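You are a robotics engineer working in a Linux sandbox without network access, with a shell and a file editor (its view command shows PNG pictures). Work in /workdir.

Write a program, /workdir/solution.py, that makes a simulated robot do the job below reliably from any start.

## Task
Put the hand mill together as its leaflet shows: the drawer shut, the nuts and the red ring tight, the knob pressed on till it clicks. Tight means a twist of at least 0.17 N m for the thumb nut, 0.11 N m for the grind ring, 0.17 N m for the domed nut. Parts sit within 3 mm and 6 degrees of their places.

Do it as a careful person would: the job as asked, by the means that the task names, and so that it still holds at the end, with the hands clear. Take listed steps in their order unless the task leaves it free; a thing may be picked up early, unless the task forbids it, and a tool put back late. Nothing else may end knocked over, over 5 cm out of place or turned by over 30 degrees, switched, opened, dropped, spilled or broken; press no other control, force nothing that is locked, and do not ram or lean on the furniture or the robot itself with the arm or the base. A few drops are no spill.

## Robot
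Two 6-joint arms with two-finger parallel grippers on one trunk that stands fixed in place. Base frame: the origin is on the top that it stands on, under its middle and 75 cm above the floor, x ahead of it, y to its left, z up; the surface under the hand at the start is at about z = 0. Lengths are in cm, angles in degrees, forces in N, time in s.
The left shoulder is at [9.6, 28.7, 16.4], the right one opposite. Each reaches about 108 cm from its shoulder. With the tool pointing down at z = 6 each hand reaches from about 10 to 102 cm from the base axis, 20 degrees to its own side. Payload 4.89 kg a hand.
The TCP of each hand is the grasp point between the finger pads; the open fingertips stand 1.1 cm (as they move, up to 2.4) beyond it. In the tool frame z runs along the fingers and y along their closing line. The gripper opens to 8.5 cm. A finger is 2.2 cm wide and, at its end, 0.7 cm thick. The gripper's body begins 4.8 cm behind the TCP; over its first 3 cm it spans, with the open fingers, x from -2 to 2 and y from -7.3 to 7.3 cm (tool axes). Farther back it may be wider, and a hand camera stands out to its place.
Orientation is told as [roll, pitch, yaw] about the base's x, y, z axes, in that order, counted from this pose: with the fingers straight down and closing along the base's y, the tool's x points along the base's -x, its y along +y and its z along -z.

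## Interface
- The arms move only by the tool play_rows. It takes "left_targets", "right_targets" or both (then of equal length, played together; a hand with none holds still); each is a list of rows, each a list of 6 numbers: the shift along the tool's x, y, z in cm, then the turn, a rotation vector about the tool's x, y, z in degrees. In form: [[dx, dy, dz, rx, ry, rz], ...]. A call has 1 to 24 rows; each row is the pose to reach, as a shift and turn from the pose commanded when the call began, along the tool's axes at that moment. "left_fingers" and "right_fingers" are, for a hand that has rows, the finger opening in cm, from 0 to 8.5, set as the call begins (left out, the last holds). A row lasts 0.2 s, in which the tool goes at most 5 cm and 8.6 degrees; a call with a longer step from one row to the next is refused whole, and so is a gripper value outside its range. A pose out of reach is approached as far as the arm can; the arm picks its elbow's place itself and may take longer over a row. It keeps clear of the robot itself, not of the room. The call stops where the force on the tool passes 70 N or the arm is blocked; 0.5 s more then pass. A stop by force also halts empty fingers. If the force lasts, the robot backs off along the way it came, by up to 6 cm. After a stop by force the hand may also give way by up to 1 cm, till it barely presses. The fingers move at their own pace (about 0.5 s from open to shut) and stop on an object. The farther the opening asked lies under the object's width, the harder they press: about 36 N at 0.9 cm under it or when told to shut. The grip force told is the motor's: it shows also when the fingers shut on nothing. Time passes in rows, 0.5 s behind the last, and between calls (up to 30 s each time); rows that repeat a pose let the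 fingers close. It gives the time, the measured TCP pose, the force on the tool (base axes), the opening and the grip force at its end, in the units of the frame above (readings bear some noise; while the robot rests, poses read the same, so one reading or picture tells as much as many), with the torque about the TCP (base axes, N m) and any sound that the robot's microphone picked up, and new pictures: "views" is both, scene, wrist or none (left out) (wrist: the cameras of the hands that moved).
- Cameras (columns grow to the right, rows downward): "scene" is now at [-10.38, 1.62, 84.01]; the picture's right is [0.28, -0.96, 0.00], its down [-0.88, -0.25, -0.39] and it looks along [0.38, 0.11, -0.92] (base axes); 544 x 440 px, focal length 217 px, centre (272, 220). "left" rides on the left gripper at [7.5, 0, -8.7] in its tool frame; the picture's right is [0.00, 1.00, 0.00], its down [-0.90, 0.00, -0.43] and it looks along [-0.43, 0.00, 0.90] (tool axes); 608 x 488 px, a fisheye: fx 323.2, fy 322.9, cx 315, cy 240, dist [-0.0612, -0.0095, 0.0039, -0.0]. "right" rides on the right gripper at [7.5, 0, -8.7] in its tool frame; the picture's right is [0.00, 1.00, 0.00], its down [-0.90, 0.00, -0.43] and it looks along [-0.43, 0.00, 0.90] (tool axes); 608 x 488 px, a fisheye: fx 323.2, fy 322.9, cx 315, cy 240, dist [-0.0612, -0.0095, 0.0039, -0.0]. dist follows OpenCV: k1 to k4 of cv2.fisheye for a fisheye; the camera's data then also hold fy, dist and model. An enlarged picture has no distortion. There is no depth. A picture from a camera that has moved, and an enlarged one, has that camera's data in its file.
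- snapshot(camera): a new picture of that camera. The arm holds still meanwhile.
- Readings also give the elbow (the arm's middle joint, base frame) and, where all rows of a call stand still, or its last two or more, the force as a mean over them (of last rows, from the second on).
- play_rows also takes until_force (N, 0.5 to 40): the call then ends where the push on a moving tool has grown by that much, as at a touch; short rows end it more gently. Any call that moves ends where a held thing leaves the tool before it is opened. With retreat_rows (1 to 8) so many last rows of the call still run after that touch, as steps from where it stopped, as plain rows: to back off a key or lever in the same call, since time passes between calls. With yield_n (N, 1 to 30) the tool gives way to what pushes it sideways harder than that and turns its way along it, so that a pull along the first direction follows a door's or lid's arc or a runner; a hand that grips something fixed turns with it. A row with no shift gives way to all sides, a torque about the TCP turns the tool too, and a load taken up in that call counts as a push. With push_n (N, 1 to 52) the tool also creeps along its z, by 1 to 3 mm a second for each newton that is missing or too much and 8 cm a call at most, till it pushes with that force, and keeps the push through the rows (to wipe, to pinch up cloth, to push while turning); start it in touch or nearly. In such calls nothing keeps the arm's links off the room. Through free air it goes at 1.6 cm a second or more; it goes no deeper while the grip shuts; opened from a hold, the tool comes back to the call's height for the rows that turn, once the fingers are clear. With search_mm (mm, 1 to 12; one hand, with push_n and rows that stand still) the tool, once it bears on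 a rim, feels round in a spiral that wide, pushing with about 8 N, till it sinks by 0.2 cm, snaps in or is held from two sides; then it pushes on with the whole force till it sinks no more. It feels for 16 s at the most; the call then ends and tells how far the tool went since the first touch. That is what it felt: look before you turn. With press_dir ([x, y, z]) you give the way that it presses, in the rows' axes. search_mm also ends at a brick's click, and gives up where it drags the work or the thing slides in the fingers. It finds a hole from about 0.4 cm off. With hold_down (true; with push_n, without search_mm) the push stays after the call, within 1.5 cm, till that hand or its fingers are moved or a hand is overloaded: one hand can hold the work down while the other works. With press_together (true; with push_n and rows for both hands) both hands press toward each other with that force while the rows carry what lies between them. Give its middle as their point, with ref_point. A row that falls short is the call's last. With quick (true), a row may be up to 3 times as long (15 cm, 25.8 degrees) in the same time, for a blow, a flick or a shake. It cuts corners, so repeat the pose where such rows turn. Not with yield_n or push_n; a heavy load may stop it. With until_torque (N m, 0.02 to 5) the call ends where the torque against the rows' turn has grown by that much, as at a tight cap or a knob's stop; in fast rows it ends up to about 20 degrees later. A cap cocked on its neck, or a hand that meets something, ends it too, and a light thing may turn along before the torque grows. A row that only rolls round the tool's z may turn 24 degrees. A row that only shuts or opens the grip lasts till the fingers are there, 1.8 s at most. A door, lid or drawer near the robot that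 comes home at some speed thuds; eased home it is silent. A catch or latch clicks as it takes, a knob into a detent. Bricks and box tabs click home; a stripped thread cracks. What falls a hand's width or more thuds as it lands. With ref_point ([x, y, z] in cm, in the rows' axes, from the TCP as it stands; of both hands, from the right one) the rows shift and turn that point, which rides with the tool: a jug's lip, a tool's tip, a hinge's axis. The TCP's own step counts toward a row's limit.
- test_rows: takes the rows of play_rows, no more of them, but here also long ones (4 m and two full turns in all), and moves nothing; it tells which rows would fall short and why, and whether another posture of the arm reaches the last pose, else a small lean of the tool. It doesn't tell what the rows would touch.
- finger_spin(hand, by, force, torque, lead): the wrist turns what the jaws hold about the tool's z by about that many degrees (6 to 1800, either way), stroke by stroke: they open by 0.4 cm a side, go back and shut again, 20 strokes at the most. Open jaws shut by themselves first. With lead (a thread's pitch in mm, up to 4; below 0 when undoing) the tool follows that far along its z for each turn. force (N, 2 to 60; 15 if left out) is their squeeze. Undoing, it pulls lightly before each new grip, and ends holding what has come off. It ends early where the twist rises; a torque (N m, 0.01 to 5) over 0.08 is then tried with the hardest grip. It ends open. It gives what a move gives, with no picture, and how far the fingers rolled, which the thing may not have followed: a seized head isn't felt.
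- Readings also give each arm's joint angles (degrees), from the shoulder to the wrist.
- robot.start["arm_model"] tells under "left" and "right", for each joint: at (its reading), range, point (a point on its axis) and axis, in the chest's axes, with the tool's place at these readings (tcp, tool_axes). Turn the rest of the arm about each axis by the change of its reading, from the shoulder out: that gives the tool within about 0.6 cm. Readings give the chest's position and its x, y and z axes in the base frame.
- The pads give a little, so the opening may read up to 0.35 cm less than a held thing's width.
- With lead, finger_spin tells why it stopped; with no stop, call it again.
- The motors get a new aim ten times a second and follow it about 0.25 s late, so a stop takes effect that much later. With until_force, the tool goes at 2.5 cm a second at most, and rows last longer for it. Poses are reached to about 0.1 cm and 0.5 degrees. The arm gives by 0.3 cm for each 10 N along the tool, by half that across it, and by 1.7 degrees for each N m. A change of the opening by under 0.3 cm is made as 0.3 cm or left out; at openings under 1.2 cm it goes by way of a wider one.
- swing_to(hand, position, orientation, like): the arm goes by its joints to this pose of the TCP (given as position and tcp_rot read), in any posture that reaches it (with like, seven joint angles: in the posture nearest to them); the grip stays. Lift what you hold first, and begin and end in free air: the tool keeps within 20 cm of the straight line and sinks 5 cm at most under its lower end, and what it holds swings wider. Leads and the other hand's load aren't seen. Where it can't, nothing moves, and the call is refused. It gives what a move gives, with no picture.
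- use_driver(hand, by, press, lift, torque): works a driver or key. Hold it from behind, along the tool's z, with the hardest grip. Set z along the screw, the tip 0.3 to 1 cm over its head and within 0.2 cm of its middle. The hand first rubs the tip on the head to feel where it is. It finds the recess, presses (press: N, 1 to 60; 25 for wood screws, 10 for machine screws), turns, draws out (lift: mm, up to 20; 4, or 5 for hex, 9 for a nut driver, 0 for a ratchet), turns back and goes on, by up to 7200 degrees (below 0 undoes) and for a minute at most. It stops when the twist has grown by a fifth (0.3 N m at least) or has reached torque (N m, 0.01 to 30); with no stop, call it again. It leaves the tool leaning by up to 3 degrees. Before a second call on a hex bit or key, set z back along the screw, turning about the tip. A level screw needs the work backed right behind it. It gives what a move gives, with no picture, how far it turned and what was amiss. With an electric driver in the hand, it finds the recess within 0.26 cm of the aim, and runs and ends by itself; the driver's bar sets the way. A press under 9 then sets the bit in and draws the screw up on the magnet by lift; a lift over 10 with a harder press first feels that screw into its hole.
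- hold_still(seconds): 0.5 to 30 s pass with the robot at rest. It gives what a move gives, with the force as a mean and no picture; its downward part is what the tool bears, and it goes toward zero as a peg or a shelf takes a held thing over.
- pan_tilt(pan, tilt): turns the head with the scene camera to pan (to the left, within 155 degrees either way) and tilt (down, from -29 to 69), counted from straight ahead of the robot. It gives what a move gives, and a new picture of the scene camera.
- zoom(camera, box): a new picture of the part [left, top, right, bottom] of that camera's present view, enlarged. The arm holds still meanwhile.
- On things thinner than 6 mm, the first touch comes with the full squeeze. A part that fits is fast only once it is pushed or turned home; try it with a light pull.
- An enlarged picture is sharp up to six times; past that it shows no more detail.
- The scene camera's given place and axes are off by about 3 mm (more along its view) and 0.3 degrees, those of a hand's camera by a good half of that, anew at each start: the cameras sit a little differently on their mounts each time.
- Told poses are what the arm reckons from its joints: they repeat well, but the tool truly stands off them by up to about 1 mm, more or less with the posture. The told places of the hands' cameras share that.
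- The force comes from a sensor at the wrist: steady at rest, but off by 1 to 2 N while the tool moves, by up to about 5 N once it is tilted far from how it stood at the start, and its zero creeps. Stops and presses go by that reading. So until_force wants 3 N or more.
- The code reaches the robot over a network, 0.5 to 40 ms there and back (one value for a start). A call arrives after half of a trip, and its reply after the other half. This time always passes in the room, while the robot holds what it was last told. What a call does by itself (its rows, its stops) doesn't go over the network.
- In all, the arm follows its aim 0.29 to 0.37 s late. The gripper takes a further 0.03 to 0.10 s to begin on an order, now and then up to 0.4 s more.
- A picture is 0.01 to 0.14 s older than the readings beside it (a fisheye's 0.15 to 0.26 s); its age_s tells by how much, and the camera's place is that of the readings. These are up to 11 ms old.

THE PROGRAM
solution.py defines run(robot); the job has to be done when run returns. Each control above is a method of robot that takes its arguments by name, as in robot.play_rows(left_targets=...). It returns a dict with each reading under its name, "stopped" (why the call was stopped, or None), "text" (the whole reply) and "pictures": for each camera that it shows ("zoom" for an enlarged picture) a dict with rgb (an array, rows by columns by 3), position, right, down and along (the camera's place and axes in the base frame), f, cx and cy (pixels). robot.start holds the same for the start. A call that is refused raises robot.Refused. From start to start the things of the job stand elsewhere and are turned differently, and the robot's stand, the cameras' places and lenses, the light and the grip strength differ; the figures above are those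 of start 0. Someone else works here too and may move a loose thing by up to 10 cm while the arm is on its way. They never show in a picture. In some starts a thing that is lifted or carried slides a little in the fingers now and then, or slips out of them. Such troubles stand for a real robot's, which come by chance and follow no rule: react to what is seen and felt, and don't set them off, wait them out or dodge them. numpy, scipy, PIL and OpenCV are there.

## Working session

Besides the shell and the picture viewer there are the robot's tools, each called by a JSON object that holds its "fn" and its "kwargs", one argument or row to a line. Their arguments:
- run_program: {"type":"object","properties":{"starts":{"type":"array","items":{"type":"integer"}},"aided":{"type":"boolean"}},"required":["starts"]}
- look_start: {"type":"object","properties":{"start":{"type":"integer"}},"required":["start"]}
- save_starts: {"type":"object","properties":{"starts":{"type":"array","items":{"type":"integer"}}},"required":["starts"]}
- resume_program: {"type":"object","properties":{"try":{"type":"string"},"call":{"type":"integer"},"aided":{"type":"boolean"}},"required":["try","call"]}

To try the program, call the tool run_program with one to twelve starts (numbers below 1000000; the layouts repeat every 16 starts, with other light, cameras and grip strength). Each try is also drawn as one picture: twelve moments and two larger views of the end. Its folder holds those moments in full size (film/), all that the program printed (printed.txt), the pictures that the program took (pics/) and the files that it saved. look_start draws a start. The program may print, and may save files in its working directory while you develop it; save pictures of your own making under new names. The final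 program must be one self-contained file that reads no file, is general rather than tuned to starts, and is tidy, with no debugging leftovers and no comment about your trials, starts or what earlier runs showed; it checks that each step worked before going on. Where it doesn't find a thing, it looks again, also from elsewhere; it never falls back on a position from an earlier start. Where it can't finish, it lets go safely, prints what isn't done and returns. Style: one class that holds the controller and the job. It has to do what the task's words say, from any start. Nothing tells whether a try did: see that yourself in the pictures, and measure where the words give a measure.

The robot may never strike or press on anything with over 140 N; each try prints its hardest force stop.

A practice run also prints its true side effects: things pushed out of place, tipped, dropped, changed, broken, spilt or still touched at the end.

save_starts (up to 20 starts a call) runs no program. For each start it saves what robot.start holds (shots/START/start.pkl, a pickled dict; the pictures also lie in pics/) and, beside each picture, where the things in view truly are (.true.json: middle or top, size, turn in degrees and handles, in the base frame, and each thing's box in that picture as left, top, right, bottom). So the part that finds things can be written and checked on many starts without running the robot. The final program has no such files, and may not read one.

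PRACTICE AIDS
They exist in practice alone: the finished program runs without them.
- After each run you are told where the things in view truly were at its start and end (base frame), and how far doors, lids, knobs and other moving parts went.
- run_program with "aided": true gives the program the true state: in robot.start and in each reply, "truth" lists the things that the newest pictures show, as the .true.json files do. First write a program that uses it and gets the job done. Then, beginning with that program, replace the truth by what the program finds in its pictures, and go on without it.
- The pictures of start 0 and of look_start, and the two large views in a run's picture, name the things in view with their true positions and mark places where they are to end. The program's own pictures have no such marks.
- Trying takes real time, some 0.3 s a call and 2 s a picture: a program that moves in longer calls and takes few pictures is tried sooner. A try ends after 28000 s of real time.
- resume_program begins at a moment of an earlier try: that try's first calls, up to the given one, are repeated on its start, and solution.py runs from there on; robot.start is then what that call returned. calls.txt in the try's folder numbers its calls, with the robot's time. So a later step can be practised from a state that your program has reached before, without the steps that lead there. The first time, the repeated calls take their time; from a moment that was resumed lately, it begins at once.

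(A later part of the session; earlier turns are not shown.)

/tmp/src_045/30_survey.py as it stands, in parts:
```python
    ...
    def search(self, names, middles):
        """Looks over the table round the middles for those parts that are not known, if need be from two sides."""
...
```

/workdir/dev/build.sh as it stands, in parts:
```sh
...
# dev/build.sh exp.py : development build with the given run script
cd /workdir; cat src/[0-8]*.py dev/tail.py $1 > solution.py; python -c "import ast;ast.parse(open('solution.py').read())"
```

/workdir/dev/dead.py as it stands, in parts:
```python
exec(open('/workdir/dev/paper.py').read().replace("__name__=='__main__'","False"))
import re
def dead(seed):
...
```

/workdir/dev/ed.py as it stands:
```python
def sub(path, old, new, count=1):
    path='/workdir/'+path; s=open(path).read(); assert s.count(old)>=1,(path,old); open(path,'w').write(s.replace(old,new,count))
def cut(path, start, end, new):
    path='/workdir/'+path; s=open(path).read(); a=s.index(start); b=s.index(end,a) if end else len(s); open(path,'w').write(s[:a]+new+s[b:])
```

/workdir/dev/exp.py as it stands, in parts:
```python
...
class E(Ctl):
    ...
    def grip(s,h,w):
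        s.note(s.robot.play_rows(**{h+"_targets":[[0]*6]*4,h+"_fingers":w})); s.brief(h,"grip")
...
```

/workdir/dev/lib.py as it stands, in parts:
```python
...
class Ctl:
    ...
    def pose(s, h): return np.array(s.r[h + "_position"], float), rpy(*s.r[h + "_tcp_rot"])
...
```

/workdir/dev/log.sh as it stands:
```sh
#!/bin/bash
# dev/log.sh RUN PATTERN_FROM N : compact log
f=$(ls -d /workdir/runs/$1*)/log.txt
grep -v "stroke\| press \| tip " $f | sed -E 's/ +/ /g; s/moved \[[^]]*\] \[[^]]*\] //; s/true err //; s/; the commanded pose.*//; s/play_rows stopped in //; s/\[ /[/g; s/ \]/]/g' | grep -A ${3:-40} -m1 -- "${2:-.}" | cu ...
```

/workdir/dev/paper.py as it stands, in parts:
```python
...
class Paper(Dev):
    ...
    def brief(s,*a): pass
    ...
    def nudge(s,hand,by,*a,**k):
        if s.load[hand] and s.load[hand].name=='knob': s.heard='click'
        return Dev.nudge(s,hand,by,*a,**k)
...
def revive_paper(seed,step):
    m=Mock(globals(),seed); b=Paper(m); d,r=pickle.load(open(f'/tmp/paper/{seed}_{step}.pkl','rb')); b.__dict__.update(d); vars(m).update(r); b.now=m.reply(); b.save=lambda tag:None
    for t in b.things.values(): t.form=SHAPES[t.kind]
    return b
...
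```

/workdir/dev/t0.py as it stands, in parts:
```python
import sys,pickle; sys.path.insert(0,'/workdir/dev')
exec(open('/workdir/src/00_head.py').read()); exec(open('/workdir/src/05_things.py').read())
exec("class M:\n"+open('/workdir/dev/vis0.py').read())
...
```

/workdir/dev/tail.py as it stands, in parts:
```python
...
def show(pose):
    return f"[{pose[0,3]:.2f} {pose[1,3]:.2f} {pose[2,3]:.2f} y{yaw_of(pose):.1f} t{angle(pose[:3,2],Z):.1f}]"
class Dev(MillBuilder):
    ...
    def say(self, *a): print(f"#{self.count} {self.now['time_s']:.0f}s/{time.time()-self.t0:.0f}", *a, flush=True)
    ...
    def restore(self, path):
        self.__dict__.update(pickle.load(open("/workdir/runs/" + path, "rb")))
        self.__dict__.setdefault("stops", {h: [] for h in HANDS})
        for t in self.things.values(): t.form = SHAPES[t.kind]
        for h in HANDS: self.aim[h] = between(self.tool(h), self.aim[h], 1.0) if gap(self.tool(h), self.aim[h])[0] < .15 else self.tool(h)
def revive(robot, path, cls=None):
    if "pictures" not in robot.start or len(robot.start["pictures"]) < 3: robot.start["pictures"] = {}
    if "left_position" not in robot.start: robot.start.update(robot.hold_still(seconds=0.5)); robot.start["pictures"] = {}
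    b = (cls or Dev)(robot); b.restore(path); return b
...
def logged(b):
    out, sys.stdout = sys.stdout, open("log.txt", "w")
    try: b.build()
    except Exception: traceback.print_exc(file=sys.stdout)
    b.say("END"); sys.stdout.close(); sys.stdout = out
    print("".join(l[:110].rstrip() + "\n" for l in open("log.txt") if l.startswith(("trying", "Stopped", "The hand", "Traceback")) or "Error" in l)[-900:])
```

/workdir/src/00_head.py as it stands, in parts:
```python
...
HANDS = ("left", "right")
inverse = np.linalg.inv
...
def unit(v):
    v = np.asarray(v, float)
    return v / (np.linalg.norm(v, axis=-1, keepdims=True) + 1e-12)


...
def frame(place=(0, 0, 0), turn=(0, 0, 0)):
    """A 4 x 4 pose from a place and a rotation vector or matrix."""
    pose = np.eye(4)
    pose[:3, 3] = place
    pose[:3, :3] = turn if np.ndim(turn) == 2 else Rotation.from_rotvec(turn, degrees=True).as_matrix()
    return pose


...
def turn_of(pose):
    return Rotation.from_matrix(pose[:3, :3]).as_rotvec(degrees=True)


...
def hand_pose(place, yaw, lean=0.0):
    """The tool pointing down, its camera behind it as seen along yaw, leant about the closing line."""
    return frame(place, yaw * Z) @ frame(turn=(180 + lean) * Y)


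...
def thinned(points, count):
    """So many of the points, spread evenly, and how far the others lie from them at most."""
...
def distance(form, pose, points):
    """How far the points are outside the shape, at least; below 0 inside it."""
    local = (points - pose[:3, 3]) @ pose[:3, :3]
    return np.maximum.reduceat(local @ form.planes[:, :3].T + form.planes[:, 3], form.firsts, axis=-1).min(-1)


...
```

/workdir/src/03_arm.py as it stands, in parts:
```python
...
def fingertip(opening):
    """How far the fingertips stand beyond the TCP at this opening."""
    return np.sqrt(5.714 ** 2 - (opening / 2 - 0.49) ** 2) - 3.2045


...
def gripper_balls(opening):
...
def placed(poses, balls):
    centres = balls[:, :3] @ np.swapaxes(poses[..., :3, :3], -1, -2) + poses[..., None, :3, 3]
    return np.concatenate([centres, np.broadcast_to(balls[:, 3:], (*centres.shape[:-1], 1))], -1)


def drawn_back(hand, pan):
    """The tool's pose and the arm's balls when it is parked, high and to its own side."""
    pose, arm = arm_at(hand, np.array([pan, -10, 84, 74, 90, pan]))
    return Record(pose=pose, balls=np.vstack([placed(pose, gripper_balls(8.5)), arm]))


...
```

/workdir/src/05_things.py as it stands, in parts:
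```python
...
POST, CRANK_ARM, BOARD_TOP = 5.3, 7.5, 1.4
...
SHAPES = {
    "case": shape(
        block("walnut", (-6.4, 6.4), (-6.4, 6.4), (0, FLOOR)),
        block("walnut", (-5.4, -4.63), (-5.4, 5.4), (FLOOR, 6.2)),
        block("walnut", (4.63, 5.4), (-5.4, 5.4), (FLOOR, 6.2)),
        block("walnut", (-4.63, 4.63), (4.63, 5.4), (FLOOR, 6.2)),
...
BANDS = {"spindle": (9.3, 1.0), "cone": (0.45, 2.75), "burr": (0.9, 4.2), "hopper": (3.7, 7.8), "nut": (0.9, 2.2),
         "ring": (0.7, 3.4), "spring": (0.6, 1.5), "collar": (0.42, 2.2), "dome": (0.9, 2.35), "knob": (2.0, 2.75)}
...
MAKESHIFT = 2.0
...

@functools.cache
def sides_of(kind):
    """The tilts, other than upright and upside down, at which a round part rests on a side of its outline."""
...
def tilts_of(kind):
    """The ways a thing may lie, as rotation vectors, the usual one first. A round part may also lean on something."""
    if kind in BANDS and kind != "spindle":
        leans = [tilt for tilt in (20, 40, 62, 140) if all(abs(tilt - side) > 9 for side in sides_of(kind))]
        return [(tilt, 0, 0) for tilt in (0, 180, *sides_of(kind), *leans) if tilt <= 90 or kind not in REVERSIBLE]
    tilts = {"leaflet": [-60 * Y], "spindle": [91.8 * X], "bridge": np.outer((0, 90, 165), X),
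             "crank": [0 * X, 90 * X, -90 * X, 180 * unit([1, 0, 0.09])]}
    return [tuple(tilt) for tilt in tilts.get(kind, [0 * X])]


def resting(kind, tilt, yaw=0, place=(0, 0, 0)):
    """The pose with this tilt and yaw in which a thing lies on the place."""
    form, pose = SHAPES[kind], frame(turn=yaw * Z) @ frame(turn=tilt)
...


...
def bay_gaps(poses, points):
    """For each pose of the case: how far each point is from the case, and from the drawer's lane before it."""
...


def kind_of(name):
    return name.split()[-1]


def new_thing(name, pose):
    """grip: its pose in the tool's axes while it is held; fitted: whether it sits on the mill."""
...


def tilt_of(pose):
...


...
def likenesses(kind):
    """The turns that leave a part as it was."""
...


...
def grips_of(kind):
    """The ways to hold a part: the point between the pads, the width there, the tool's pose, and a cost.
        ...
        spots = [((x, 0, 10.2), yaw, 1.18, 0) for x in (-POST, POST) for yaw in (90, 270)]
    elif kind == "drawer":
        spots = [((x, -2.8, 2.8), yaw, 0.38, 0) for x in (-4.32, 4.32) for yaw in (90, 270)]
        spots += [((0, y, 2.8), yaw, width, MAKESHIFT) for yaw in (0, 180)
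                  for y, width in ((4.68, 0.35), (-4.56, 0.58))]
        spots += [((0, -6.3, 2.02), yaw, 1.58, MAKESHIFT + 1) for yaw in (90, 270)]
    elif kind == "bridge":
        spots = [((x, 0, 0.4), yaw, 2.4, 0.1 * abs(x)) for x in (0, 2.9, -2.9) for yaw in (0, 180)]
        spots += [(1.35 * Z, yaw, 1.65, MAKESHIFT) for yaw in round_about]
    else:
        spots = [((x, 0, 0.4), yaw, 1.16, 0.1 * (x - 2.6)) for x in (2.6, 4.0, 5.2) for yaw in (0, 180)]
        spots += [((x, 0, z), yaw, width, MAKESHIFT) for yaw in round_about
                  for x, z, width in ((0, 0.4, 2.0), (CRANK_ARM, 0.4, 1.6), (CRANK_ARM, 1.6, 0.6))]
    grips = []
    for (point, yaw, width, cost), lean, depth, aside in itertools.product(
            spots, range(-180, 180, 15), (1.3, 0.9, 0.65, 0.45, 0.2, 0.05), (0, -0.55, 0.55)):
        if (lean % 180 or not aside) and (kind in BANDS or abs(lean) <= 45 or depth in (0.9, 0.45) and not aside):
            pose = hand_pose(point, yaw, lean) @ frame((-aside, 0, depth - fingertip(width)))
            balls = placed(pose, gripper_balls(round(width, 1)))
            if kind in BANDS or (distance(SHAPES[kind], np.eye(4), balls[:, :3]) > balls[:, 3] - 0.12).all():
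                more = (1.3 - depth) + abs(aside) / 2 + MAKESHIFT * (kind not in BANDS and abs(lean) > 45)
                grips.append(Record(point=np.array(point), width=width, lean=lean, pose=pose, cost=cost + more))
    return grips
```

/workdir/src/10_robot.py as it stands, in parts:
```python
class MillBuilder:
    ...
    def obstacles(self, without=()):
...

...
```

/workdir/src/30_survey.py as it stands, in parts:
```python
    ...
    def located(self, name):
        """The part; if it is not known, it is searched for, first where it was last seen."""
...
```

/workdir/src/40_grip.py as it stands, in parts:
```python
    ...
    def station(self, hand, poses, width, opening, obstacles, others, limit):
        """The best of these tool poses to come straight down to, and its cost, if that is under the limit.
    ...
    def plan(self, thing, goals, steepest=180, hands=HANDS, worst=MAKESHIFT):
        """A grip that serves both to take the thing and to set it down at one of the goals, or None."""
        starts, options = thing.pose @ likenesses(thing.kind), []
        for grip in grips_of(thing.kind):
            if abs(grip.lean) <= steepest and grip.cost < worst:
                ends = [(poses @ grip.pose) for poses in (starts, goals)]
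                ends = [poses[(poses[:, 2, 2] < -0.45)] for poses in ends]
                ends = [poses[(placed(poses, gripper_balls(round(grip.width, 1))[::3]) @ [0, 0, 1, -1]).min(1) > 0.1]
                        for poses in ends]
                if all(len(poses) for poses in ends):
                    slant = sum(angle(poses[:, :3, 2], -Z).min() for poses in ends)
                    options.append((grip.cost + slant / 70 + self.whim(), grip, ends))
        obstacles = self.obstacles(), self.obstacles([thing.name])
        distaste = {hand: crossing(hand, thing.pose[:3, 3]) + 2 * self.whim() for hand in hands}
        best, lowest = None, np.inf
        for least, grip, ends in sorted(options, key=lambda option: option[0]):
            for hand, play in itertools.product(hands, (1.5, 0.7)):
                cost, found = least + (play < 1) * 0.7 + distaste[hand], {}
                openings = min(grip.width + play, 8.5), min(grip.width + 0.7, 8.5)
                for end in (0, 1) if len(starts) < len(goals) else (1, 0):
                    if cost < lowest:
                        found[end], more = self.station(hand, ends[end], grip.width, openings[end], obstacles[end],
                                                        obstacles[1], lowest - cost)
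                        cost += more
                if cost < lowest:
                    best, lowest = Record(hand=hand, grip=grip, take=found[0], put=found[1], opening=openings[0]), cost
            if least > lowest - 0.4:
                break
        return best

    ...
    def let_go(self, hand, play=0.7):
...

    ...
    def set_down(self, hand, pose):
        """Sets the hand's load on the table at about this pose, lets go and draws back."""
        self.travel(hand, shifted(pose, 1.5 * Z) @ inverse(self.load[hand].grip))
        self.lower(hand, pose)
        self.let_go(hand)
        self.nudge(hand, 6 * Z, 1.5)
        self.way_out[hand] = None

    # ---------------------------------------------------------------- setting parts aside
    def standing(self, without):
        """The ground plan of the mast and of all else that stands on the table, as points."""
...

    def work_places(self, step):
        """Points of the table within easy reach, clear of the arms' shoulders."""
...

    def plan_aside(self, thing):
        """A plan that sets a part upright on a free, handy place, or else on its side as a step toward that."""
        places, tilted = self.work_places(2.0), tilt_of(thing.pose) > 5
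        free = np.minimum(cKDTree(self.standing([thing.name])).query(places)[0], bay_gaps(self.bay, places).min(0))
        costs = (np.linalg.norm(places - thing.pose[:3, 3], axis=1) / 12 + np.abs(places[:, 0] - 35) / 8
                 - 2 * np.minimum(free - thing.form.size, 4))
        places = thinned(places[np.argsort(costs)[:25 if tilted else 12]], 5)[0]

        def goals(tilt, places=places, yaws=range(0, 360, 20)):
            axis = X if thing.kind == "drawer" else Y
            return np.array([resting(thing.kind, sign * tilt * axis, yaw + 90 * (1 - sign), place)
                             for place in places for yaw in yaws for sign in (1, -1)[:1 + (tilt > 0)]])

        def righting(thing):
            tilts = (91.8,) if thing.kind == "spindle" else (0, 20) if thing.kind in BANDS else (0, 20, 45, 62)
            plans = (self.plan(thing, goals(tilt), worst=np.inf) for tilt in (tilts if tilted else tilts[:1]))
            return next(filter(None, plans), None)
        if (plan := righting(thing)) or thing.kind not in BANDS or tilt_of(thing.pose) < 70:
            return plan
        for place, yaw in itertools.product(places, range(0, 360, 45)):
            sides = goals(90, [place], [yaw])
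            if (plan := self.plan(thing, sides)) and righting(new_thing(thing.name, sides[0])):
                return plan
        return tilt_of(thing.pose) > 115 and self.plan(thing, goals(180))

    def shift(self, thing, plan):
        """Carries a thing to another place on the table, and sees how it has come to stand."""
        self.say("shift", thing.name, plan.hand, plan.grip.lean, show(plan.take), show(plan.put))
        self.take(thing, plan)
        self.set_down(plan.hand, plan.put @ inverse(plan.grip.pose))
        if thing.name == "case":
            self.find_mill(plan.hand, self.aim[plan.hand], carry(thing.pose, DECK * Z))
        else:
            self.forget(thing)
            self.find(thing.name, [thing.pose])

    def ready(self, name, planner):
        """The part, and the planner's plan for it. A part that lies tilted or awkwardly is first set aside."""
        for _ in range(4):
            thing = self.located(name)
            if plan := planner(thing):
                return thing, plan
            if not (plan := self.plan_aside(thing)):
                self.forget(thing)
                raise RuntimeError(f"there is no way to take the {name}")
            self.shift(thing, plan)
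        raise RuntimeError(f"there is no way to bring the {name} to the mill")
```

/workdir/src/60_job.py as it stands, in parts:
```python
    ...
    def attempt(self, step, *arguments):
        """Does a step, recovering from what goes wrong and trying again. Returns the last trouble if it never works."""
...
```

View /workdir/pics/a.png

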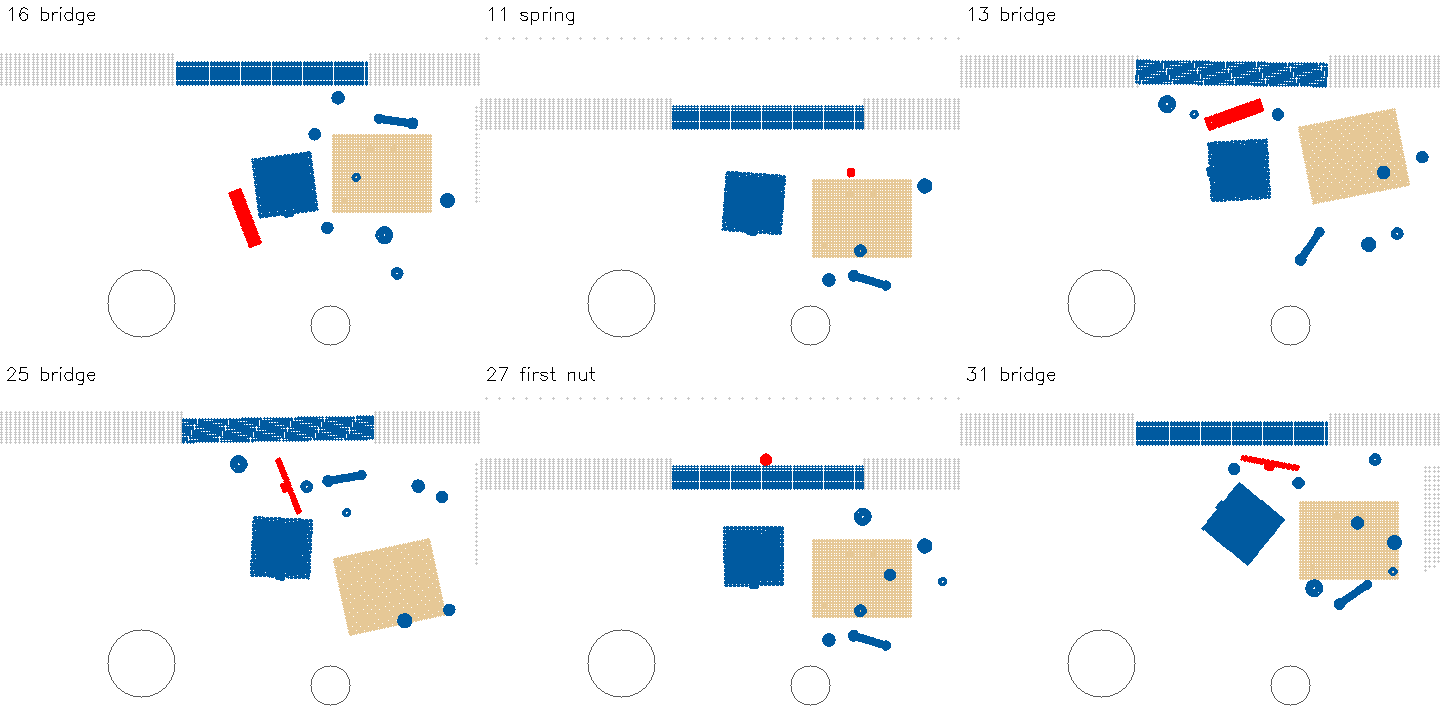

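```bash
cd /workdir; cat > /tmp/fix.py <<'EOF'
import sys,re,glob; sys.path.insert(0,'/workdir/dev')
from ed import *
G='src/40_grip.py'
cut(G,'''    def plan_aside(self, thing):''','''    def shift(''','''    def free_places(self, thing, count):
        """Five handy places for a part, spread over so many of the best."""
        places = self.work_places(2.0)
        free = np.minimum(cKDTree(self.standing([thing.name])).query(places)[0], bay_gaps(self.bay, places).min(0))
        costs = (np.linalg.norm(places - thing.pose[:3, 3], axis=1) / 12 + np.abs(places[:, 0] - 35) / 8
                 - 2 * np.minimum(free - thing.form.size, 4))
        return thinned(places[np.argsort(costs)[:count]], 5)[0]

    def plan_aside(self, thing):
        """A plan that sets a part upright on a free, handy place. As a step toward that it may lay the part
        on its side, or just carry it there as it lies."""
        tilted = tilt_of(thing.pose) > 5
        places = self.free_places(thing, 25 if tilted else 12)

        def goals(tilt, places=places, yaws=range(0, 360, 20)):
            axis = X if thing.kind == "drawer" else Y
            return np.array([resting(thing.kind, sign * tilt * axis, yaw + 90 * (1 - sign), place)
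                             for place in places for yaw in yaws for sign in (1, -1)[:1 + (tilt > 0)]])

        def righting(thing):
            tilts = (91.8,) if thing.kind == "spindle" else (0, 20) if thing.kind in BANDS else (0, 20, 45, 62)
            plans = (self.plan(thing, goals(tilt), worst=np.inf) for tilt in (tilts if tilted else tilts[:1]))
            return next(filter(None, plans), None)
        if (plan := righting(thing)) or not tilted:
            return plan
        ends = [goals(90, [place], [yaw]) for place, yaw in itertools.product(places, range(0, 360, 45))
                if thing.kind in BANDS and tilt_of(thing.pose) > 70]
        ends += [resting(thing.kind, turn_of(thing.pose), yaw, place)[None]
                 for yaw, place in itertools.product(range(0, 360, 45), places)]
        for end in ends:
            if (plan := self.plan(thing, end, worst=np.inf)) and righting(new_thing(thing.name, end[0])):
                return plan
        return None

''')
sub(G,'''        for _ in range(4):
            thing = self.located(name)''','''        for _ in range(5):
            thing = self.located(name)''')
EOF
python /tmp/fix.py; cat > /tmp/t.py <<'EOF'
exec(open('/workdir/dev/dead.py').read())
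for seed in map(int,sys.argv[2:]):
    b,name,step,ev=dead(seed); th=b.things[name]; t=time.time(); p=b.plan_aside(th)
    print(seed,name,show(th.pose),p and (p.hand,p.grip.lean,show(p.put@inverse(p.grip.pose))),round(time.time()-t),flush=True)
EOF
export OMP_NUM_THREADS=1 OPENBLAS_NUM_THREADS=1; (timeout 550 python /tmp/t.py x 16 13 25 & timeout 550 python /tmp/t.py x 11 31 7; wait) 2>&1 | tail; cat /tmp/p0.txt /tmp/p1.txt | grep -v "step 19 \[\]" | cut -c1-130 | tail -4
```

```text
16 bridge [24.84 18.95 1.95 y20.9 t165.0] None 108
11 spring [34.92 -8.59 0.71 y6.5 t90.0] None 116
31 bridge [50.82 4.33 1.20 y-100.5 t90.0] None 12
7 ring [20.38 32.12 0.00 y0.0 t0.0] None 2
13 bridge [47.74 12.34 1.95 y109.7 t165.0] None 76
25 bridge [45.48 8.84 1.20 y-158.4 t90.0] None 6
27 11 155s 4 2 step 10 ['5x there is no way to take the first nut', '1x Stopped because there is no way to take the first nut. Not
29 13 102s 6 2 step 19 ['1x the left hand has no clear way']
31 15 66s 3 1 step 9 ['6x there is no way to take the bridge', '1x Stopped because there is no way to take the bridge. Not done: p
41 9 86s 0 1 step 9 ['6x there is no way to take the bridge', '1x Stopped because there is no way to take the bridge. Not done: pu
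```

```bash
cd /workdir; cat > /tmp/t.py <<'EOF'
exec(open('/workdir/dev/dead.py').read())
for seed in map(int,sys.argv[2:]):
    b,name,step,ev=dead(seed); th=b.things[name]; ob=b.obstacles(); ot=b.obstacles([name]); n=0; ok=[]
    for g in grips_of(th.kind):
        P=th.pose@likenesses(th.kind)@g.pose; P=P[P[:,2,2]<-.45]
        P=P[(placed(P, gripper_balls(round(g.width, 1))[::3]) @ [0, 0, 1, -1]).min(1) > 0.1] if len(P) else P
        if len(P):
            n+=1
            for h in HANDS:
                if b.station(h,P,g.width,g.width+.7,ob,ot,np.inf)[0] is not None: ok.append((h[0],g.lean,round(g.width,1),round(g.cost,1)))
    print(seed,name,show(th.pose),n,len(ok),sorted(set(o[:3] for o in ok))[:12],flush=True)
    pl=b.free_places(th,25); print('   places',pl[:,:2].round().tolist())
    for tilt in (0,20,45,62,90):
        G=np.array([resting(th.kind,s*tilt*Y,y,p) for p in pl for y in range(0,360,40) for s in(1,-1)]); GX=np.array([resting(th.kind,s*tilt*X,y,p) for p in pl for y in range(0,360,40) for s in(1,-1)])
        t2=new_thing(name,resting(th.kind,turn_of(th.pose),0,pl[0])); print('   free',tilt,bool(b.plan(t2,G,worst=np.inf)),bool(b.plan(t2,GX,worst=np.inf)),end=';')
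    print()
EOF
export OMP_NUM_THREADS=1 OPENBLAS_NUM_THREADS=1; (timeout 550 python /tmp/t.py x 16 25 41 > /tmp/a.txt & timeout 550 python /tmp/t.py x 11 31 > /tmp/b.txt; wait) 2>&1 | tail -5; cat /tmp/a.txt /tmp/b.txt | cut -c1-330
```

```text
16 bridge [24.84 18.95 1.95 y20.9 t165.0] 90 36 [('l', -165, 2.4), ('l', -150, 2.4), ('l', -135, 2.4), ('l', 150, 2.4), ('l', 165, 2.4), ('r', -180, 2.4), ('r', -165, 2.4), ('r', -150, 2.4), ('r', -135, 2.4), ('r', 135, 2.4), ('r', 150, 2.4), ('r', 165, 2.4)]
   places [[35.0, 28.0], [41.0, 38.0], [43.0, 30.0], [37.0, 34.0], [39.0, 28.0]]
   free 0 False False;   free 20 False False;   free 45 False False;   free 62 False False;   free 90 True False;
25 bridge [45.48 8.84 1.20 y-158.4 t90.0] 20 0 []
   places [[35.0, 29.0], [43.0, 35.0], [37.0, 37.0], [41.0, 29.0], [39.0, 33.0]]
   free 0 False False;   free 20 False False;   free 45 False False;   free 62 False False;   free 90 False False;
41 bridge [39.50 38.21 1.20 y-149.9 t90.0] 20 0 []
   places [[37.0, 37.0], [33.0, 29.0], [43.0, 31.0], [45.0, 37.0], [37.0, 31.0]]
   free 0 False False;   free 20 False False;   free 45 False False;   free 62 False False;   free 90 False False;
11 spring [34.92 -8.59 0.71 y6.5 t90.0] 104 0 []
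   places [[39.0, -10.0], [35.0, 26.0], [39.0, 8.0], [39.0, -26.0], [39.0, -2.0]]
   free 0 False False;   free 20 True False;   free 45 True False;   free 62 True False;   free 90 True False;
31 bridge [50.82 4.33 1.20 y-100.5 t90.0] 20 0 []
   places [[37.0, 35.0], [19.0, 5.0], [23.0, 17.0], [47.0, 37.0], [33.0, 27.0]]
   free 0 False False;   free 20 False False;   free 45 False False;   free 62 False False;   free 90 False False;
```

```bash
cd /workdir; cat > /tmp/t.py <<'EOF'
import glob,re,collections
R=collections.defaultdict(list); Mv=collections.defaultdict(list)
for f in sorted(glob.glob('/workdir/runs/0[345]*/log.txt')):
    L=open(f).read().splitlines(); last=None
    for i,l in enumerate(L):
        m=re.search(r'last look (.*?) \[',l)
        if m: last=m.group(1)
        if l.startswith('trying') and re.search('left the tool|dropped on|did not come up|has slipped|was missed|not where it was|too early',l) and last:
            t=next((re.search(r'tilt (\d+)',x).group(1) for x in L[i:i+60] if f'judge {last} ' in x and 'tilt' in x),'?')
            (Mv if re.search('was missed|not where it was|too early',l) else R)[last.split()[-1]].append(t+('' if 'purpose' in l else '*'))
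for k,v in R.items(): print(k,' '.join(v))
print()
for k,v in Mv.items(): print(k,' '.join(v).replace('*',''))
print(len(glob.glob('/workdir/runs/0[345]*/log.txt')))
EOF
python /tmp/t.py | cut -c1-200
```

```text
case ?* ?* ?* ?*
bridge 0* 0* 90 0 0* 180 0* 0 5 0 5 0*
crank 0* 0* 0 0 0 78*
drawer 0* 0* 0* 17* 90 0 0* 0 0 46 37 0 0
burr 0* 0 0 0* 0 0 90 0 0 49
nut 0* 0* 180* 0* 90 0 0 0* 147 0 77 94 0 180 0*
dome 0* 0 0 90 0 0*
cone 115 0 0 0 115 0* 115 0* 0* 115 180 180 0* ?* 0
spring 0 0 0
knob 74
hopper 107 41 48 66 38 66 12 0 180
spindle 92 92 92 92 92 92 92 0 92 0 90
ring 180 180
collar 0 0 90 0* 0*

spring ? 0 0
case ? ? ? ? ? ? ? ?
drawer ? 0 0 0 0 0 0
hopper 0 0 0 0 0
ring 0 0 0
bridge 0 0 0 0 0
crank 0 0 0 0 ?
nut 0 0 0 0 0 0 0 0
burr 0 0 0
cone 0 0 ? 0 0 0
knob 0
spindle 92
67
```

```bash
cd /workdir; cat > /tmp/fix.py <<'EOF'
import sys,re,glob; sys.path.insert(0,'/workdir/dev')
from ed import *
G='src/40_grip.py'; T='src/05_things.py'
cut(G,'''        def goals(tilt, places=places''','''    def shift(''','''        def goals(tilts, places=places, yaws=range(0, 360, 20)):
            return np.array([resting(thing.kind, *way) for way in itertools.product(tilts, yaws, places)])

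        def righting(thing):
            axes = [Y] if thing.kind in BANDS else [X, -X, Y, -Y]
            tilts = (91.8,) if thing.kind == "spindle" else (0, 20) if thing.kind in BANDS else (0, 20, 45, 62)
            plans = (self.plan(thing, goals(np.unique(np.multiply(tilt, axes), axis=0)), worst=np.inf)
                     for tilt in (tilts if tilted else tilts[:1]))
            return next(filter(None, plans), None)
        if (plan := righting(thing)) or not tilted:
            return plan
        if thing.kind in BANDS and tilt_of(thing.pose) > 70:
            for place, yaw in itertools.product(places, range(0, 360, 45)):
                side = goals([90 * Y], [place], [yaw])
                if (plan := self.plan(thing, side)) and righting(new_thing(thing.name, side[0])):
                    return plan
        return self.plan(thing, goals([turn_of(thing.pose)]), worst=np.inf)

''')
sub(G,'''                ends = [poses[(poses[:, 2, 2] < -0.45)] for poses in ends]''','''                ends = [poses[poses[:, 2, 2] < (-0.45 if grip.cost < MAKESHIFT else -0.05)] for poses in ends]''')
sub(T,'''        spots += [(1.35 * Z, yaw, 1.65, MAKESHIFT) for yaw in round_about]
''','''        spots += [((x, 0, 0.4), yaw, 2.4, MAKESHIFT) for x in (4.8, -4.8) for yaw in (0, 180)]
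        spots += [(1.5 * Z, yaw, 1.65, MAKESHIFT) for yaw in round_about]
''')
sub(T,'''abs(lean) <= 45 or depth in (0.9, 0.45) and not aside):''','''abs(lean) <= 45 or depth in (0.9, 0.45)):''')
sub(T,'''"bridge": np.outer((0, 90, 165), X),''','''"bridge": [0 * X, 90 * X, 111 * X, 180 * X],''')
EOF
python /tmp/fix.py; cat > /tmp/t.py <<'EOF'
exec(open('/workdir/dev/dead.py').read())
b=revive_paper(0,5)
for name in sys.argv[2:]:
    old=b.things[name]
    for tilt in tilts_of(kind_of(name))[1:]+{'drawer':[(90,0,0),(0,90,0),(180,0,0)],'bridge':[(170,0,0),tuple(180*unit([1,0,.08]))]}.get(name,[]):
        for yaw in (20,130):
            th=b.things[name]=new_thing(name,resting(old.kind,tilt,yaw,(38,32,0))); b.things={n:t for n,t in b.things.items() if n in(name,'case','board','leaflet')}
            t=time.time(); p=b.plan_aside(th)
            print(name,np.round(tilt),yaw,p and (p.hand,p.grip.lean,p.grip.point.tolist(),round(180-tilt_of(p.take)),round(180-tilt_of(p.put)),'->',round(tilt_of(p.put@inverse(p.grip.pose)))),round(time.time()-t),flush=True)
    b=revive_paper(0,5)
EOF
export OMP_NUM_THREADS=1 OPENBLAS_NUM_THREADS=1; (timeout 550 python /tmp/t.py x bridge > /tmp/a.txt & timeout 550 python /tmp/t.py x crank drawer > /tmp/b.txt; wait) 2>&1 | tail -5; cat /tmp/a.txt /tmp/b.txt | cut -c1-130
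```

```text
bridge [90.  0.  0.] 20 ('left', 45, [0.0, 0.0, 1.5], 45, 45, '->', 0) 1
bridge [90.  0.  0.] 130 ('left', -45, [0.0, 0.0, 1.5], 45, 45, '->', 0) 1
bridge [111.   0.   0.] 20 None 4
bridge [111.   0.   0.] 130 None 4
bridge [180.   0.   0.] 20 ('left', -135, [2.9, 0.0, 0.4], 45, 73, '->', 62) 4
bridge [180.   0.   0.] 130 ('left', -120, [4.8, 0.0, 0.4], 60, 75, '->', 45) 3
bridge [170   0   0] 20 ('left', -135, [2.9, 0.0, 0.4], 46, 73, '->', 62) 4
bridge [170   0   0] 130 ('left', -120, [4.8, 0.0, 0.4], 61, 75, '->', 45) 3
bridge [179.   0.  14.] 20 ('left', -120, [0.0, 0.0, 0.4], 51, 58, '->', 62) 4
bridge [179.   0.  14.] 130 ('left', -120, [0.0, 0.0, 0.4], 69, 58, '->', 62) 4
crank [90.  0.  0.] 20 ('left', 45, [7.5, 0.0, 1.6], 45, 45, '->', 0) 2
crank [90.  0.  0.] 130 ('left', -30, [7.5, 0.0, 1.6], 60, 30, '->', 0) 1
crank [-90.  -0.  -0.] 20 ('left', -45, [7.5, 0.0, 1.6], 45, 45, '->', 0) 1
crank [-90.  -0.  -0.] 130 ('left', 90, [7.5, 0.0, 1.6], 0, 70, '->', 20) 2
crank [179.   0.  16.] 20 ('left', 120, [7.5, 0.0, 0.4], 51, 80, '->', 45) 4
crank [179.   0.  16.] 130 ('left', -105, [7.5, 0.0, 0.4], 66, 66, '->', 45) 4
drawer [90  0  0] 20 None 14
drawer [90  0  0] 130 None 8
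drawer [ 0 90  0] 20 None 4
drawer [ 0 90  0] 130 None 3
drawer [180   0   0] 20 ('left', 135, [0.0, -6.3, 2.02], 45, 73, '->', 62) 2
drawer [180   0   0] 130 ('left', -120, [0.0, -6.3, 2.02], 60, 75, '->', 45) 1
```

```bash
cd /workdir; cat > /tmp/fix.py <<'EOF'
import sys,re,glob; sys.path.insert(0,'/workdir/dev')
from ed import *
G='src/40_grip.py'; T='src/05_things.py'
sub(T,'''"bridge": [0 * X, 90 * X, 111 * X, 180 * X],''','''"bridge": np.outer((0, 92, 175), X),''')
sub(G,'''        """Sets the hand's load on the table at about this pose, lets go and draws back."""''','''        """Sets the hand's load on the table at about this pose, lets go and draws back, out of its way if it tips."""''')
sub(G,'''        self.let_go(hand)
        self.nudge(hand, 6 * Z, 1.5)
''','''        self.let_go(hand)
        if 30 < tilt_of(pose) < 80:
            self.nudge(hand, -4 * self.aim[hand][:3, 2], 1.0)
        self.nudge(hand, 6 * Z, 1.5)
''')
sub('dev/tail.py','''        self.__dict__.setdefault("stops"''','''        if "rest" in self.__dict__: self.parked = {h: drawn_back(h, p) for h, p in self.__dict__.pop("rest").items()}
        self.__dict__.setdefault("stops"''')
EOF
python /tmp/fix.py; grep "STEP 9" runs/053_start141/log.txt runs/053_start134/log.txt; cat > dev/e12.py <<'EOF'
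def run(robot):
    b = revive(robot, "053_start141/state_9.pkl")
    def flip(name, tilts):
        th = b.located(name); places = b.free_places(th, 25)
        plan = b.plan(th, np.array([resting(th.kind, t, y, p) for t in tilts for y in range(0, 360, 20) for p in places]), worst=np.inf)
        b.say("FLIP", name, bool(plan)); b.shift(th, plan)
    def build():
        for name, tilts in (("bridge", [120 * Y, -120 * Y]), ("bridge", [90 * X]), ("crank", [125 * Y, -125 * Y]), ("crank", [90 * X, -90 * X])):
            try: flip(name, tilts)
            except Exception as e: print("flip failed", e); b.attempt(b.recover)
            b.say("RIGHT", name, b.attempt(b.ready, name, b.plan_seat))
    b.build = build
    logged(b)
EOF
dev/build.sh dev/e12.py
```

```text
runs/053_start141/log.txt:#279 719s/1005 STEP 9 put the bridge in
runs/053_start134/log.txt:#259 666s/942 STEP 9 put the bridge in
```

{"fn": "resume_program", "kwargs": {
  "try": "053_start141",
  "call": 279,
  "aided": true
}}

```text
start 141: the program ran to its end; ended at 1241 s after 194 calls; force stops 0; side effects: none; picture: runs/054_start141/film.png
truly, at the start (base frame, cm): mill case middle [36.7, 10.9, 6.9], turned 178.0 degrees; grounds drawer middle [16.2, 28.5, 1.9], turned 48.0 degrees; mill spindle middle [45.5, -20.9, 6.8], turned -79.0 degrees; cone burr middle [38.3, 26.3, 0.9], turned -123.0 degrees; ring burr middle [23.7, 40.6, 0.9], turned 49.0 degrees; bean hopper middle [15.0, 7.8, 2.1], turned -65.0 degrees; bearing bridge middle [37.8, 35.3, 0.9], turned 131.0 degrees; mill spring middle [47.9, 21.3, 0.6], turned 56.0 degrees; spring collar middle [21.4, -23.8, 0.4], turned 9.0 degrees; mill crank middle [18.6, -4.4, 1.1], turned -34.0 degrees; thumb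 nut middle [38.4, -29.4, 0.7], turned -99.0 degrees; thumb nut middle [47.9, 2.7, 0.7], turned 177.0 degrees; grind ring middle [50.2, 27.3, 0.7], turned 77.0 degrees; domed nut middle [35.0, -20.8, 2.3], turned -21.0 degrees; crank knob middle [19.0, -17.5, 1.5], turned -89.0 degrees; pizza box lid flap middle [38.5, 58.5, 0.2], turned to 0.0 degrees (shut 90.0, open 0.0)
truly, at the end (base frame, cm): mill case middle [36.7, 10.5, 6.9], turned 177.0 degrees; grounds drawer middle [36.7, 11.7, 2.9], turned 177.0 degrees; mill spindle middle [36.7, 10.5, 11.8], turned -48.0 degrees; cone burr middle [36.7, 10.5, 7.5], turned -114.0 degrees; ring burr middle [36.7, 10.5, 7.5], turned -18.0 degrees; bean hopper middle [36.8, 10.5, 9.7], turned -34.0 degrees; bearing bridge middle [19.6, 13.9, 0.9], turned -142.0 degrees; mill spring middle [47.9, 21.3, 0.6], turned 56.0 degrees; spring collar middle [21.4, -23.8, 0.4], turned 9.0 degrees; mill crank middle [22.0, 5.8, 1.1], turned 0.0 degrees; thumb nut middle [38.4, -29.4, 0.7], turned -99.0 degrees; thumb nut middle [47.9, 2.7, 0.7], turned 177.0 degrees; grind ring middle [50.2, 27.3, 0.7], turned 77.0 degrees; domed nut middle [35.0, -20.8, 2.3], turned -21.0 degrees; crank knob middle [19.0, -17.5, 1.5], turned -89.0 degrees; mill parts board middle [38.6, -14.2, 1.1], turned -79.0 degrees
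truly, parts that move: pizza box lid flap turns from 90 (shut) to 0 (open) degrees: 0 at the start, 0 to 0 on the way, 0 at the end
trying again: the crank did not come up
```

```bash
cd /workdir; dev/log.sh 054 "FLIP" 70 150 | grep -v "candidates\|last look\|lowered\|tumbled"
```

```text
#279 719s/239 FLIP bridge True
#279 719s/239 shift bridge left -45 [23.63 17.25 3.21 y-120.0 t135.0] [19.20 11.74 5.05 y120.0 t105.0]
#286 731s/246 in hand bridge [24.00 18.03 6.42 y59.8 t0.3] share 0.83 | [0.1 -0.02 -0.02] yaw 60 tilt 0
#298 760s/261 judge bridge 2 l [18.77 12.50 1.86 y123.2 t179.8] score 0.78 lead 0.25 colour 0.49 | [0.03 -0. -0.06] yaw 123 tilt 180
#298 760s/265 shift bridge right 135 [19.37 11.58 2.56 y-56.6 t135.1] [19.46 13.11 6.21 y-140.0 t107.0]
#308 791s/277 in hand bridge [18.99 12.44 8.30 y-56.4 t179.8] share 0.81 | [-0.09 0.16 -0.] yaw 124 tilt 180
#320 818s/290 judge bridge 2 r [19.92 13.36 0.02 y-141.3 t0.0] score 0.96 lead 0.48 colour 0.52 | [-0.02 -0.06 -0.02] yaw -141 tilt 0
#320 818s/290 RIGHT bridge None
#320 818s/291 FLIP bridge True
#320 818s/291 shift bridge right -30 [20.69 12.40 3.64 y-51.4 t150.0] [15.62 9.23 2.42 y-30.0 t120.0]
flip failed the bridge was missed
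#343 880s/330 judge bridge 2 l [19.61 13.90 0.03 y-141.8 t0.0] score 0.99 lead 0.26 colour 0.62 | [-0.01 0. -0.03] yaw -142 tilt 0
#343 880s/330 RIGHT bridge None
#343 880s/331 FLIP crank True
#343 880s/331 shift crank right -45 [22.38 -7.05 3.18 y-34.3 t135.0] [26.01 -8.67 6.23 y-160.0 t100.0]
#353 906s/341 in hand crank [15.67 -2.42 6.52 y-33.8 t0.4] share 0.76 | [-0.21 0.06 -0.1] yaw -35 tilt 0
 STOP 359 row 4 (right hand): the held thing left the tool
#364 932s/358 judge crank 2 r [23.68 -8.57 0.79 y-155.0 t165.8] score 0.18 lead 0.45 colour 0.49 | [-0.09 -0.23 -0.04] yaw 38 tilt 170
#378 992s/399 judge crank 2 r [17.16 -12.65 0.97 y38.0 t169.9] score 0.81 lead 0.57 colour 0.50 | [0.01 -0.03 0.02] yaw 38 tilt 170
#378 992s/403 shift crank left 120 [22.00 -8.95 2.87 y43.1 t129.3] [22.54 2.63 4.55 y100.0 t105.0]
#387 1018s/413 in hand crank [17.18 -12.71 7.39 y37.9 t169.5] share 0.77 | [-0.03 0.03 0.07] yaw 38 tilt 170
#400 1047s/429 judge crank 2 l [23.88 8.05 -0.00 y-172.3 t0.0] score -0.12 lead 9.74 colour -0.05 | [4.44 -2.26 0.] yaw -34 tilt 0
#411 1086s/461 judge crank 2 r [21.76 7.41 0.03 y-33.7 t0.0] score 1.20 lead 0.45 colour 0.58 | [-0.09 -0.08 -0.02] yaw -34 tilt 0
#411 1086s/462 RIGHT crank None
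#411 1086s/462 FLIP crank True
#411 1086s/462 shift crank left 45 [27.03 1.80 3.36 y56.3 t135.0] [22.36 -8.90 2.74 y50.0 t135.0]
#420 1109s/473 in hand crank [21.56 7.38 6.63 y-33.8 t0.1] share 0.76 | [0.1 0.05 -0.13] yaw -34 tilt 0
#430 1129s/484 judge crank 2 l [14.28 -6.88 1.06 y-39.9 t89.6] score 0.92 lead 0.32 colour 0.56 | [0.01 -0.03 -0.07] yaw -40 tilt 90
#430 1129s/484 shift crank right -45 [22.20 -9.16 2.62 y-128.3 t135.3] [22.39 1.66 3.34 y-150.0 t135.0]
 STOP 437 row 4 (right hand): the held thing left the tool
trying again: the crank did not come up
#455 1205s/527 judge crank 2 l [14.05 -6.84 1.04 y-43.1 t89.8] score 0.96 lead 0.28 colour 0.50 | [0.03 -0.07 -0.05] yaw -43 tilt 90
#455 1205s/528 shift crank left 45 [21.84 -9.56 2.59 y48.4 t135.1] [25.82 4.13 3.34 y90.0 t135.0]
#462 1218s/534 in hand crank [14.07 -6.77 7.54 y-43.3 t90.4] share 0.78 | [-0.08 -0.03 -0.04] yaw -43 tilt 90
#473 1241s/549 judge crank 2 l [18.31 5.86 0.00 y-0.3 t0.0] score 1.22 lead 0.50 colour 0.62 | [0.04 -0.04 -0.] yaw 0 tilt 0
#473 1241s/549 RIGHT crank None
#473 1241s/549 END
```

```bash
cd /workdir; sed -n '320,328p' runs/054*/calls.txt | cut -c1-220; grep -A3 "shift bridge right -30" runs/054*/log.txt | cut -c1-200
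```

```text
320 817.6 s zoom
321 822.1 s play_rows
322 822.1 s zoom
323 823.5 s play_rows
324 826.0 s play_rows
325 827.5 s play_rows
326 828.8 s play_rows
327 829.9 s play_rows
328 831.8 s play_rows
#320 818s/291 shift bridge right -30 [20.69 12.40 3.64 y-51.4 t150.0] [15.62 9.23 2.42 y-30.0 t120.0]
#322 822s/293 last look bridge [19.97 13.29 0.01 y-141.4 t0.0] share 0.88 moved [ 0.05 -0.06 -0.01] [-0.02 -0.   -0.02] | true err [-0.07  0.01 -0.01] yaw -141 tilt 0
flip failed the bridge was missed
#338 853s/306 candidates bridge [19.64 13.90 0.01 y-141.7 t0.0] 0.70 [14.34 9.75 0.00 y37.9 t0.0] 0.19 [25.16 18.24 0.00 y-141.8 t0.0] 0.18 [5.91 -2.43 0.00 y90.0 t0.0] 0.14
```

```bash
cd /workdir; cat > /tmp/fix.py <<'EOF'
import sys,re,glob; sys.path.insert(0,'/workdir/dev')
from ed import *
G='src/40_grip.py'; T='src/05_things.py'
cut(T,'''@functools.cache
def grips_of(kind):''',None,'''def pinches_of(kind):
    """Where a part may be pinched: the point between the pads, the turns of the hand there, the width, and a cost.
    Pinches that cost MAKESHIFT or more only serve to set the part aside."""
    along, across, round_about = (np.outer(yaws, Z) for yaws in ((0, 180), (90, 270), range(0, 360, 30)))
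    if kind == "spindle":
        return [(z * Z, along[:1], 1.0, cost) for z, cost in ((9.3, 0), (6.5, 0), (4.3, MAKESHIFT), (2.4, MAKESHIFT))]
    if kind in BANDS:
        (height, width), middle = BANDS[kind], SHAPES[kind].middle
        return [(height * Z, along[:1], width, 0), (middle, [90 * X, -90 * X], 2 * middle[2], MAKESHIFT + 1)]
    if kind == "case":
        return [((x, 0, 10.2), across, 1.18, 0) for x in (-POST, POST)]
    if kind == "drawer":
        return [((-4.32, -2.8, 2.8), across, 0.38, 0), ((4.32, -2.8, 2.8), across, 0.38, 0),
                ((0, 4.68, 2.8), along, 0.35, MAKESHIFT), ((0, -4.56, 2.8), along, 0.58, MAKESHIFT),
                ((0, -6.3, 2.02), across, 1.58, MAKESHIFT + 1)]
    if kind == "bridge":
        return [*(((x, 0, 0.4), along, 2.4, 0.1 * abs(x)) for x in (0, 2.9, -2.9)),
                *(((x, 0, 0.4), along, 2.4, MAKESHIFT) for x in (4.8, -4.8)), (1.45 * Z, round_about, 1.65, MAKESHIFT)]
    return [*(((x, 0, 0.4), along, 1.16, 0.1 * (x - 2.6)) for x in (2.6, 4.0, 5.2)),
            *(((x, 0, z), round_about, width, MAKESHIFT)
              for x, z, width in ((0, 0.4, 2.0), (CRANK_ARM, 0.4, 1.6), (CRANK_ARM, 1.6, 0.6)))]


@functools.cache
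def grips_of(kind):
    """The ways to hold a part: each pinch with the tool leant, set deeper or set aside, and what that costs."""
    grips = []
    for (point, turns, width, cost), lean, depth, aside in itertools.product(
            pinches_of(kind), range(-180, 180, 15), (1.3, 0.9, 0.65, 0.45, 0.2, 0.05), (0, -0.55, 0.55)):
        steep = abs(lean) > 45 and (kind not in BANDS or cost > MAKESHIFT)
        if aside and not lean % 180 or steep and depth not in (0.9, 0.45):
            continue
        for turn in turns:
            pose = frame(point, turn) @ hand_pose(0 * Z, 0, lean) @ frame((-aside, 0, depth - fingertip(width)))
            balls = placed(pose, gripper_balls(round(width, 1)))
            if kind in BANDS or (distance(SHAPES[kind], np.eye(4), balls[:, :3]) > balls[:, 3] - 0.12).all():
                more = (1.3 - depth) + abs(aside) / 2 + MAKESHIFT * steep
                grips.append(Record(point=np.array(point), width=width, lean=lean, pose=pose, cost=cost + more))
    return grips


''')
EOF
python /tmp/fix.py; cat > /tmp/t.py <<'EOF'
exec(open('/workdir/dev/dead.py').read())
old={}; exec("".join(open(f).read() for f in sorted(glob.glob('/tmp/src_053b/0*.py'))),old)
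for k in [*BANDS,'case','drawer','bridge','crank']:
    f=lambda G:sorted(tuple(np.round(g.pose,3).flatten()+0.)+(round(g.cost,3),) for g in G if g.cost<2)
    print(k,len(old['grips_of'](k)),len(grips_of(k)),f(old['grips_of'](k))==f(grips_of(k)),end='; ')
b,name,step,ev=dead(11); th=b.things[name]; t=time.time(); p=b.plan_aside(th)
print(name,show(th.pose),p and (p.hand,p.grip.lean,p.grip.width,p.grip.cost,show(p.put@inverse(p.grip.pose))),round(time.time()-t),flush=True)
EOF
python /tmp/t.py; cat > dev/e12.py <<'EOF'
def run(robot):
    b = revive(robot, "053_start141/state_9.pkl")
    def move(name, tilts, only=None):
        global grips_of
        th = b.located(name); places = b.free_places(th, 25); real = grips_of
        if only: grips_of = lambda k: [g for g in real(k) if only(g)]
        plan = b.plan(th, np.array([resting(th.kind, t or turn_of(th.pose), y, p) for t in tilts for y in range(0, 360, 20) for p in places]), worst=np.inf)
        grips_of = real
        b.say("MOVE", name, plan and (plan.grip.width, plan.grip.cost))
        if plan: b.shift(th, plan)
    def build():
        for name in ("spring", "collar", "ring", "first nut", "knob", "bridge"):
            try:
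                move(name, [(90, 0, 0)], (lambda g: abs(g.lean) == 45) if name == "bridge" else None)
                if name != "bridge": move(name, [None], lambda g: g.cost >= 3)
            except Exception as e: print("move failed", e); b.brief("left"); b.brief("right"); b.attempt(b.recover)
            b.say("RIGHT", name, b.attempt(b.ready, name, b.plan_seat))
    b.build = build
    logged(b)
EOF
dev/build.sh dev/e12.py
```

```text
spindle 1632 1632 True; cone 408 832 True; burr 408 832 True; hopper 408 832 True; nut 408 832 True; ring 408 832 True; spring 408 832 True; collar 408 832 True; dome 408 832 True; knob 408 832 True; case 504 600 True; drawer 774 862 True; bridge 1296 2564 True; crank 2482 3282 True; spring [34.92 -8.59 0.71 y6.5 t90.0] ('left', 0, np.float64(1.1), 3.85, '[39.17 -9.17 0.71 y-53.5 t90.0]') 34
```

{"fn": "resume_program", "kwargs": {
  "try": "053_start141",
  "call": 279,
  "aided": true
}}

```text
start 141: the program ran to its end; ended at 719 s after 0 calls; force stops 0; side effects: none; picture: runs/055_start141/film.png
truly, at the start (base frame, cm): mill case middle [36.7, 10.9, 6.9], turned 178.0 degrees; grounds drawer middle [16.2, 28.5, 1.9], turned 48.0 degrees; mill spindle middle [45.5, -20.9, 6.8], turned -79.0 degrees; cone burr middle [38.3, 26.3, 0.9], turned -123.0 degrees; ring burr middle [23.7, 40.6, 0.9], turned 49.0 degrees; bean hopper middle [15.0, 7.8, 2.1], turned -65.0 degrees; bearing bridge middle [37.8, 35.3, 0.9], turned 131.0 degrees; mill spring middle [47.9, 21.3, 0.6], turned 56.0 degrees; spring collar middle [21.4, -23.8, 0.4], turned 9.0 degrees; mill crank middle [18.6, -4.4, 1.1], turned -34.0 degrees; thumb nut middle [38.4, -29.4, 0.7], turned -99.0 degrees; thumb nut middle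 [47.9, 2.7, 0.7], turned 177.0 degrees; grind ring middle [50.2, 27.3, 0.7], turned 77.0 degrees; domed nut middle [35.0, -20.8, 2.3], turned -21.0 degrees; crank knob middle [19.0, -17.5, 1.5], turned -89.0 degrees; pizza box lid flap middle [38.5, 58.5, 0.2], turned to 0.0 degrees (shut 90.0, open 0.0)
truly, at the end (base frame, cm): mill case middle [36.7, 10.5, 6.9], turned 177.0 degrees; grounds drawer middle [36.7, 11.7, 2.9], turned 177.0 degrees; mill spindle middle [36.7, 10.5, 11.8], turned -48.0 degrees; cone burr middle [36.7, 10.5, 7.5], turned -116.0 degrees; ring burr middle [36.7, 10.5, 7.5], turned -18.0 degrees; bean hopper middle [36.7, 10.6, 9.7], turned -33.0 degrees; bearing bridge middle [24.1, 18.0, 0.9], turned 60.0 degrees; mill spring middle [47.9, 21.3, 0.6], turned 56.0 degrees; spring collar middle [21.4, -23.8, 0.4], turned 9.0 degrees; mill crank middle [18.6, -4.4, 1.1], turned -34.0 degrees; thumb nut middle [38.4, -29.4, 0.7], turned -99.0 degrees; thumb nut middle [47.9, 2.7, 0.7], turned 177.0 degrees; grind ring middle [50.2, 27.3, 0.7], turned 77.0 degrees; domed nut middle [35.0, -20.8, 2.3], turned -21.0 degrees; crank knob middle [19.0, -17.5, 1.5], turned -89.0 degrees; hand mill leaflet middle [64.2, 12.9, 13.3], turned -91.0 degrees
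truly, parts that move: pizza box lid flap turns from 90 (shut) to 0 (open) degrees: 0 at the start, 0 to 0 on the way, 0 at the end
```

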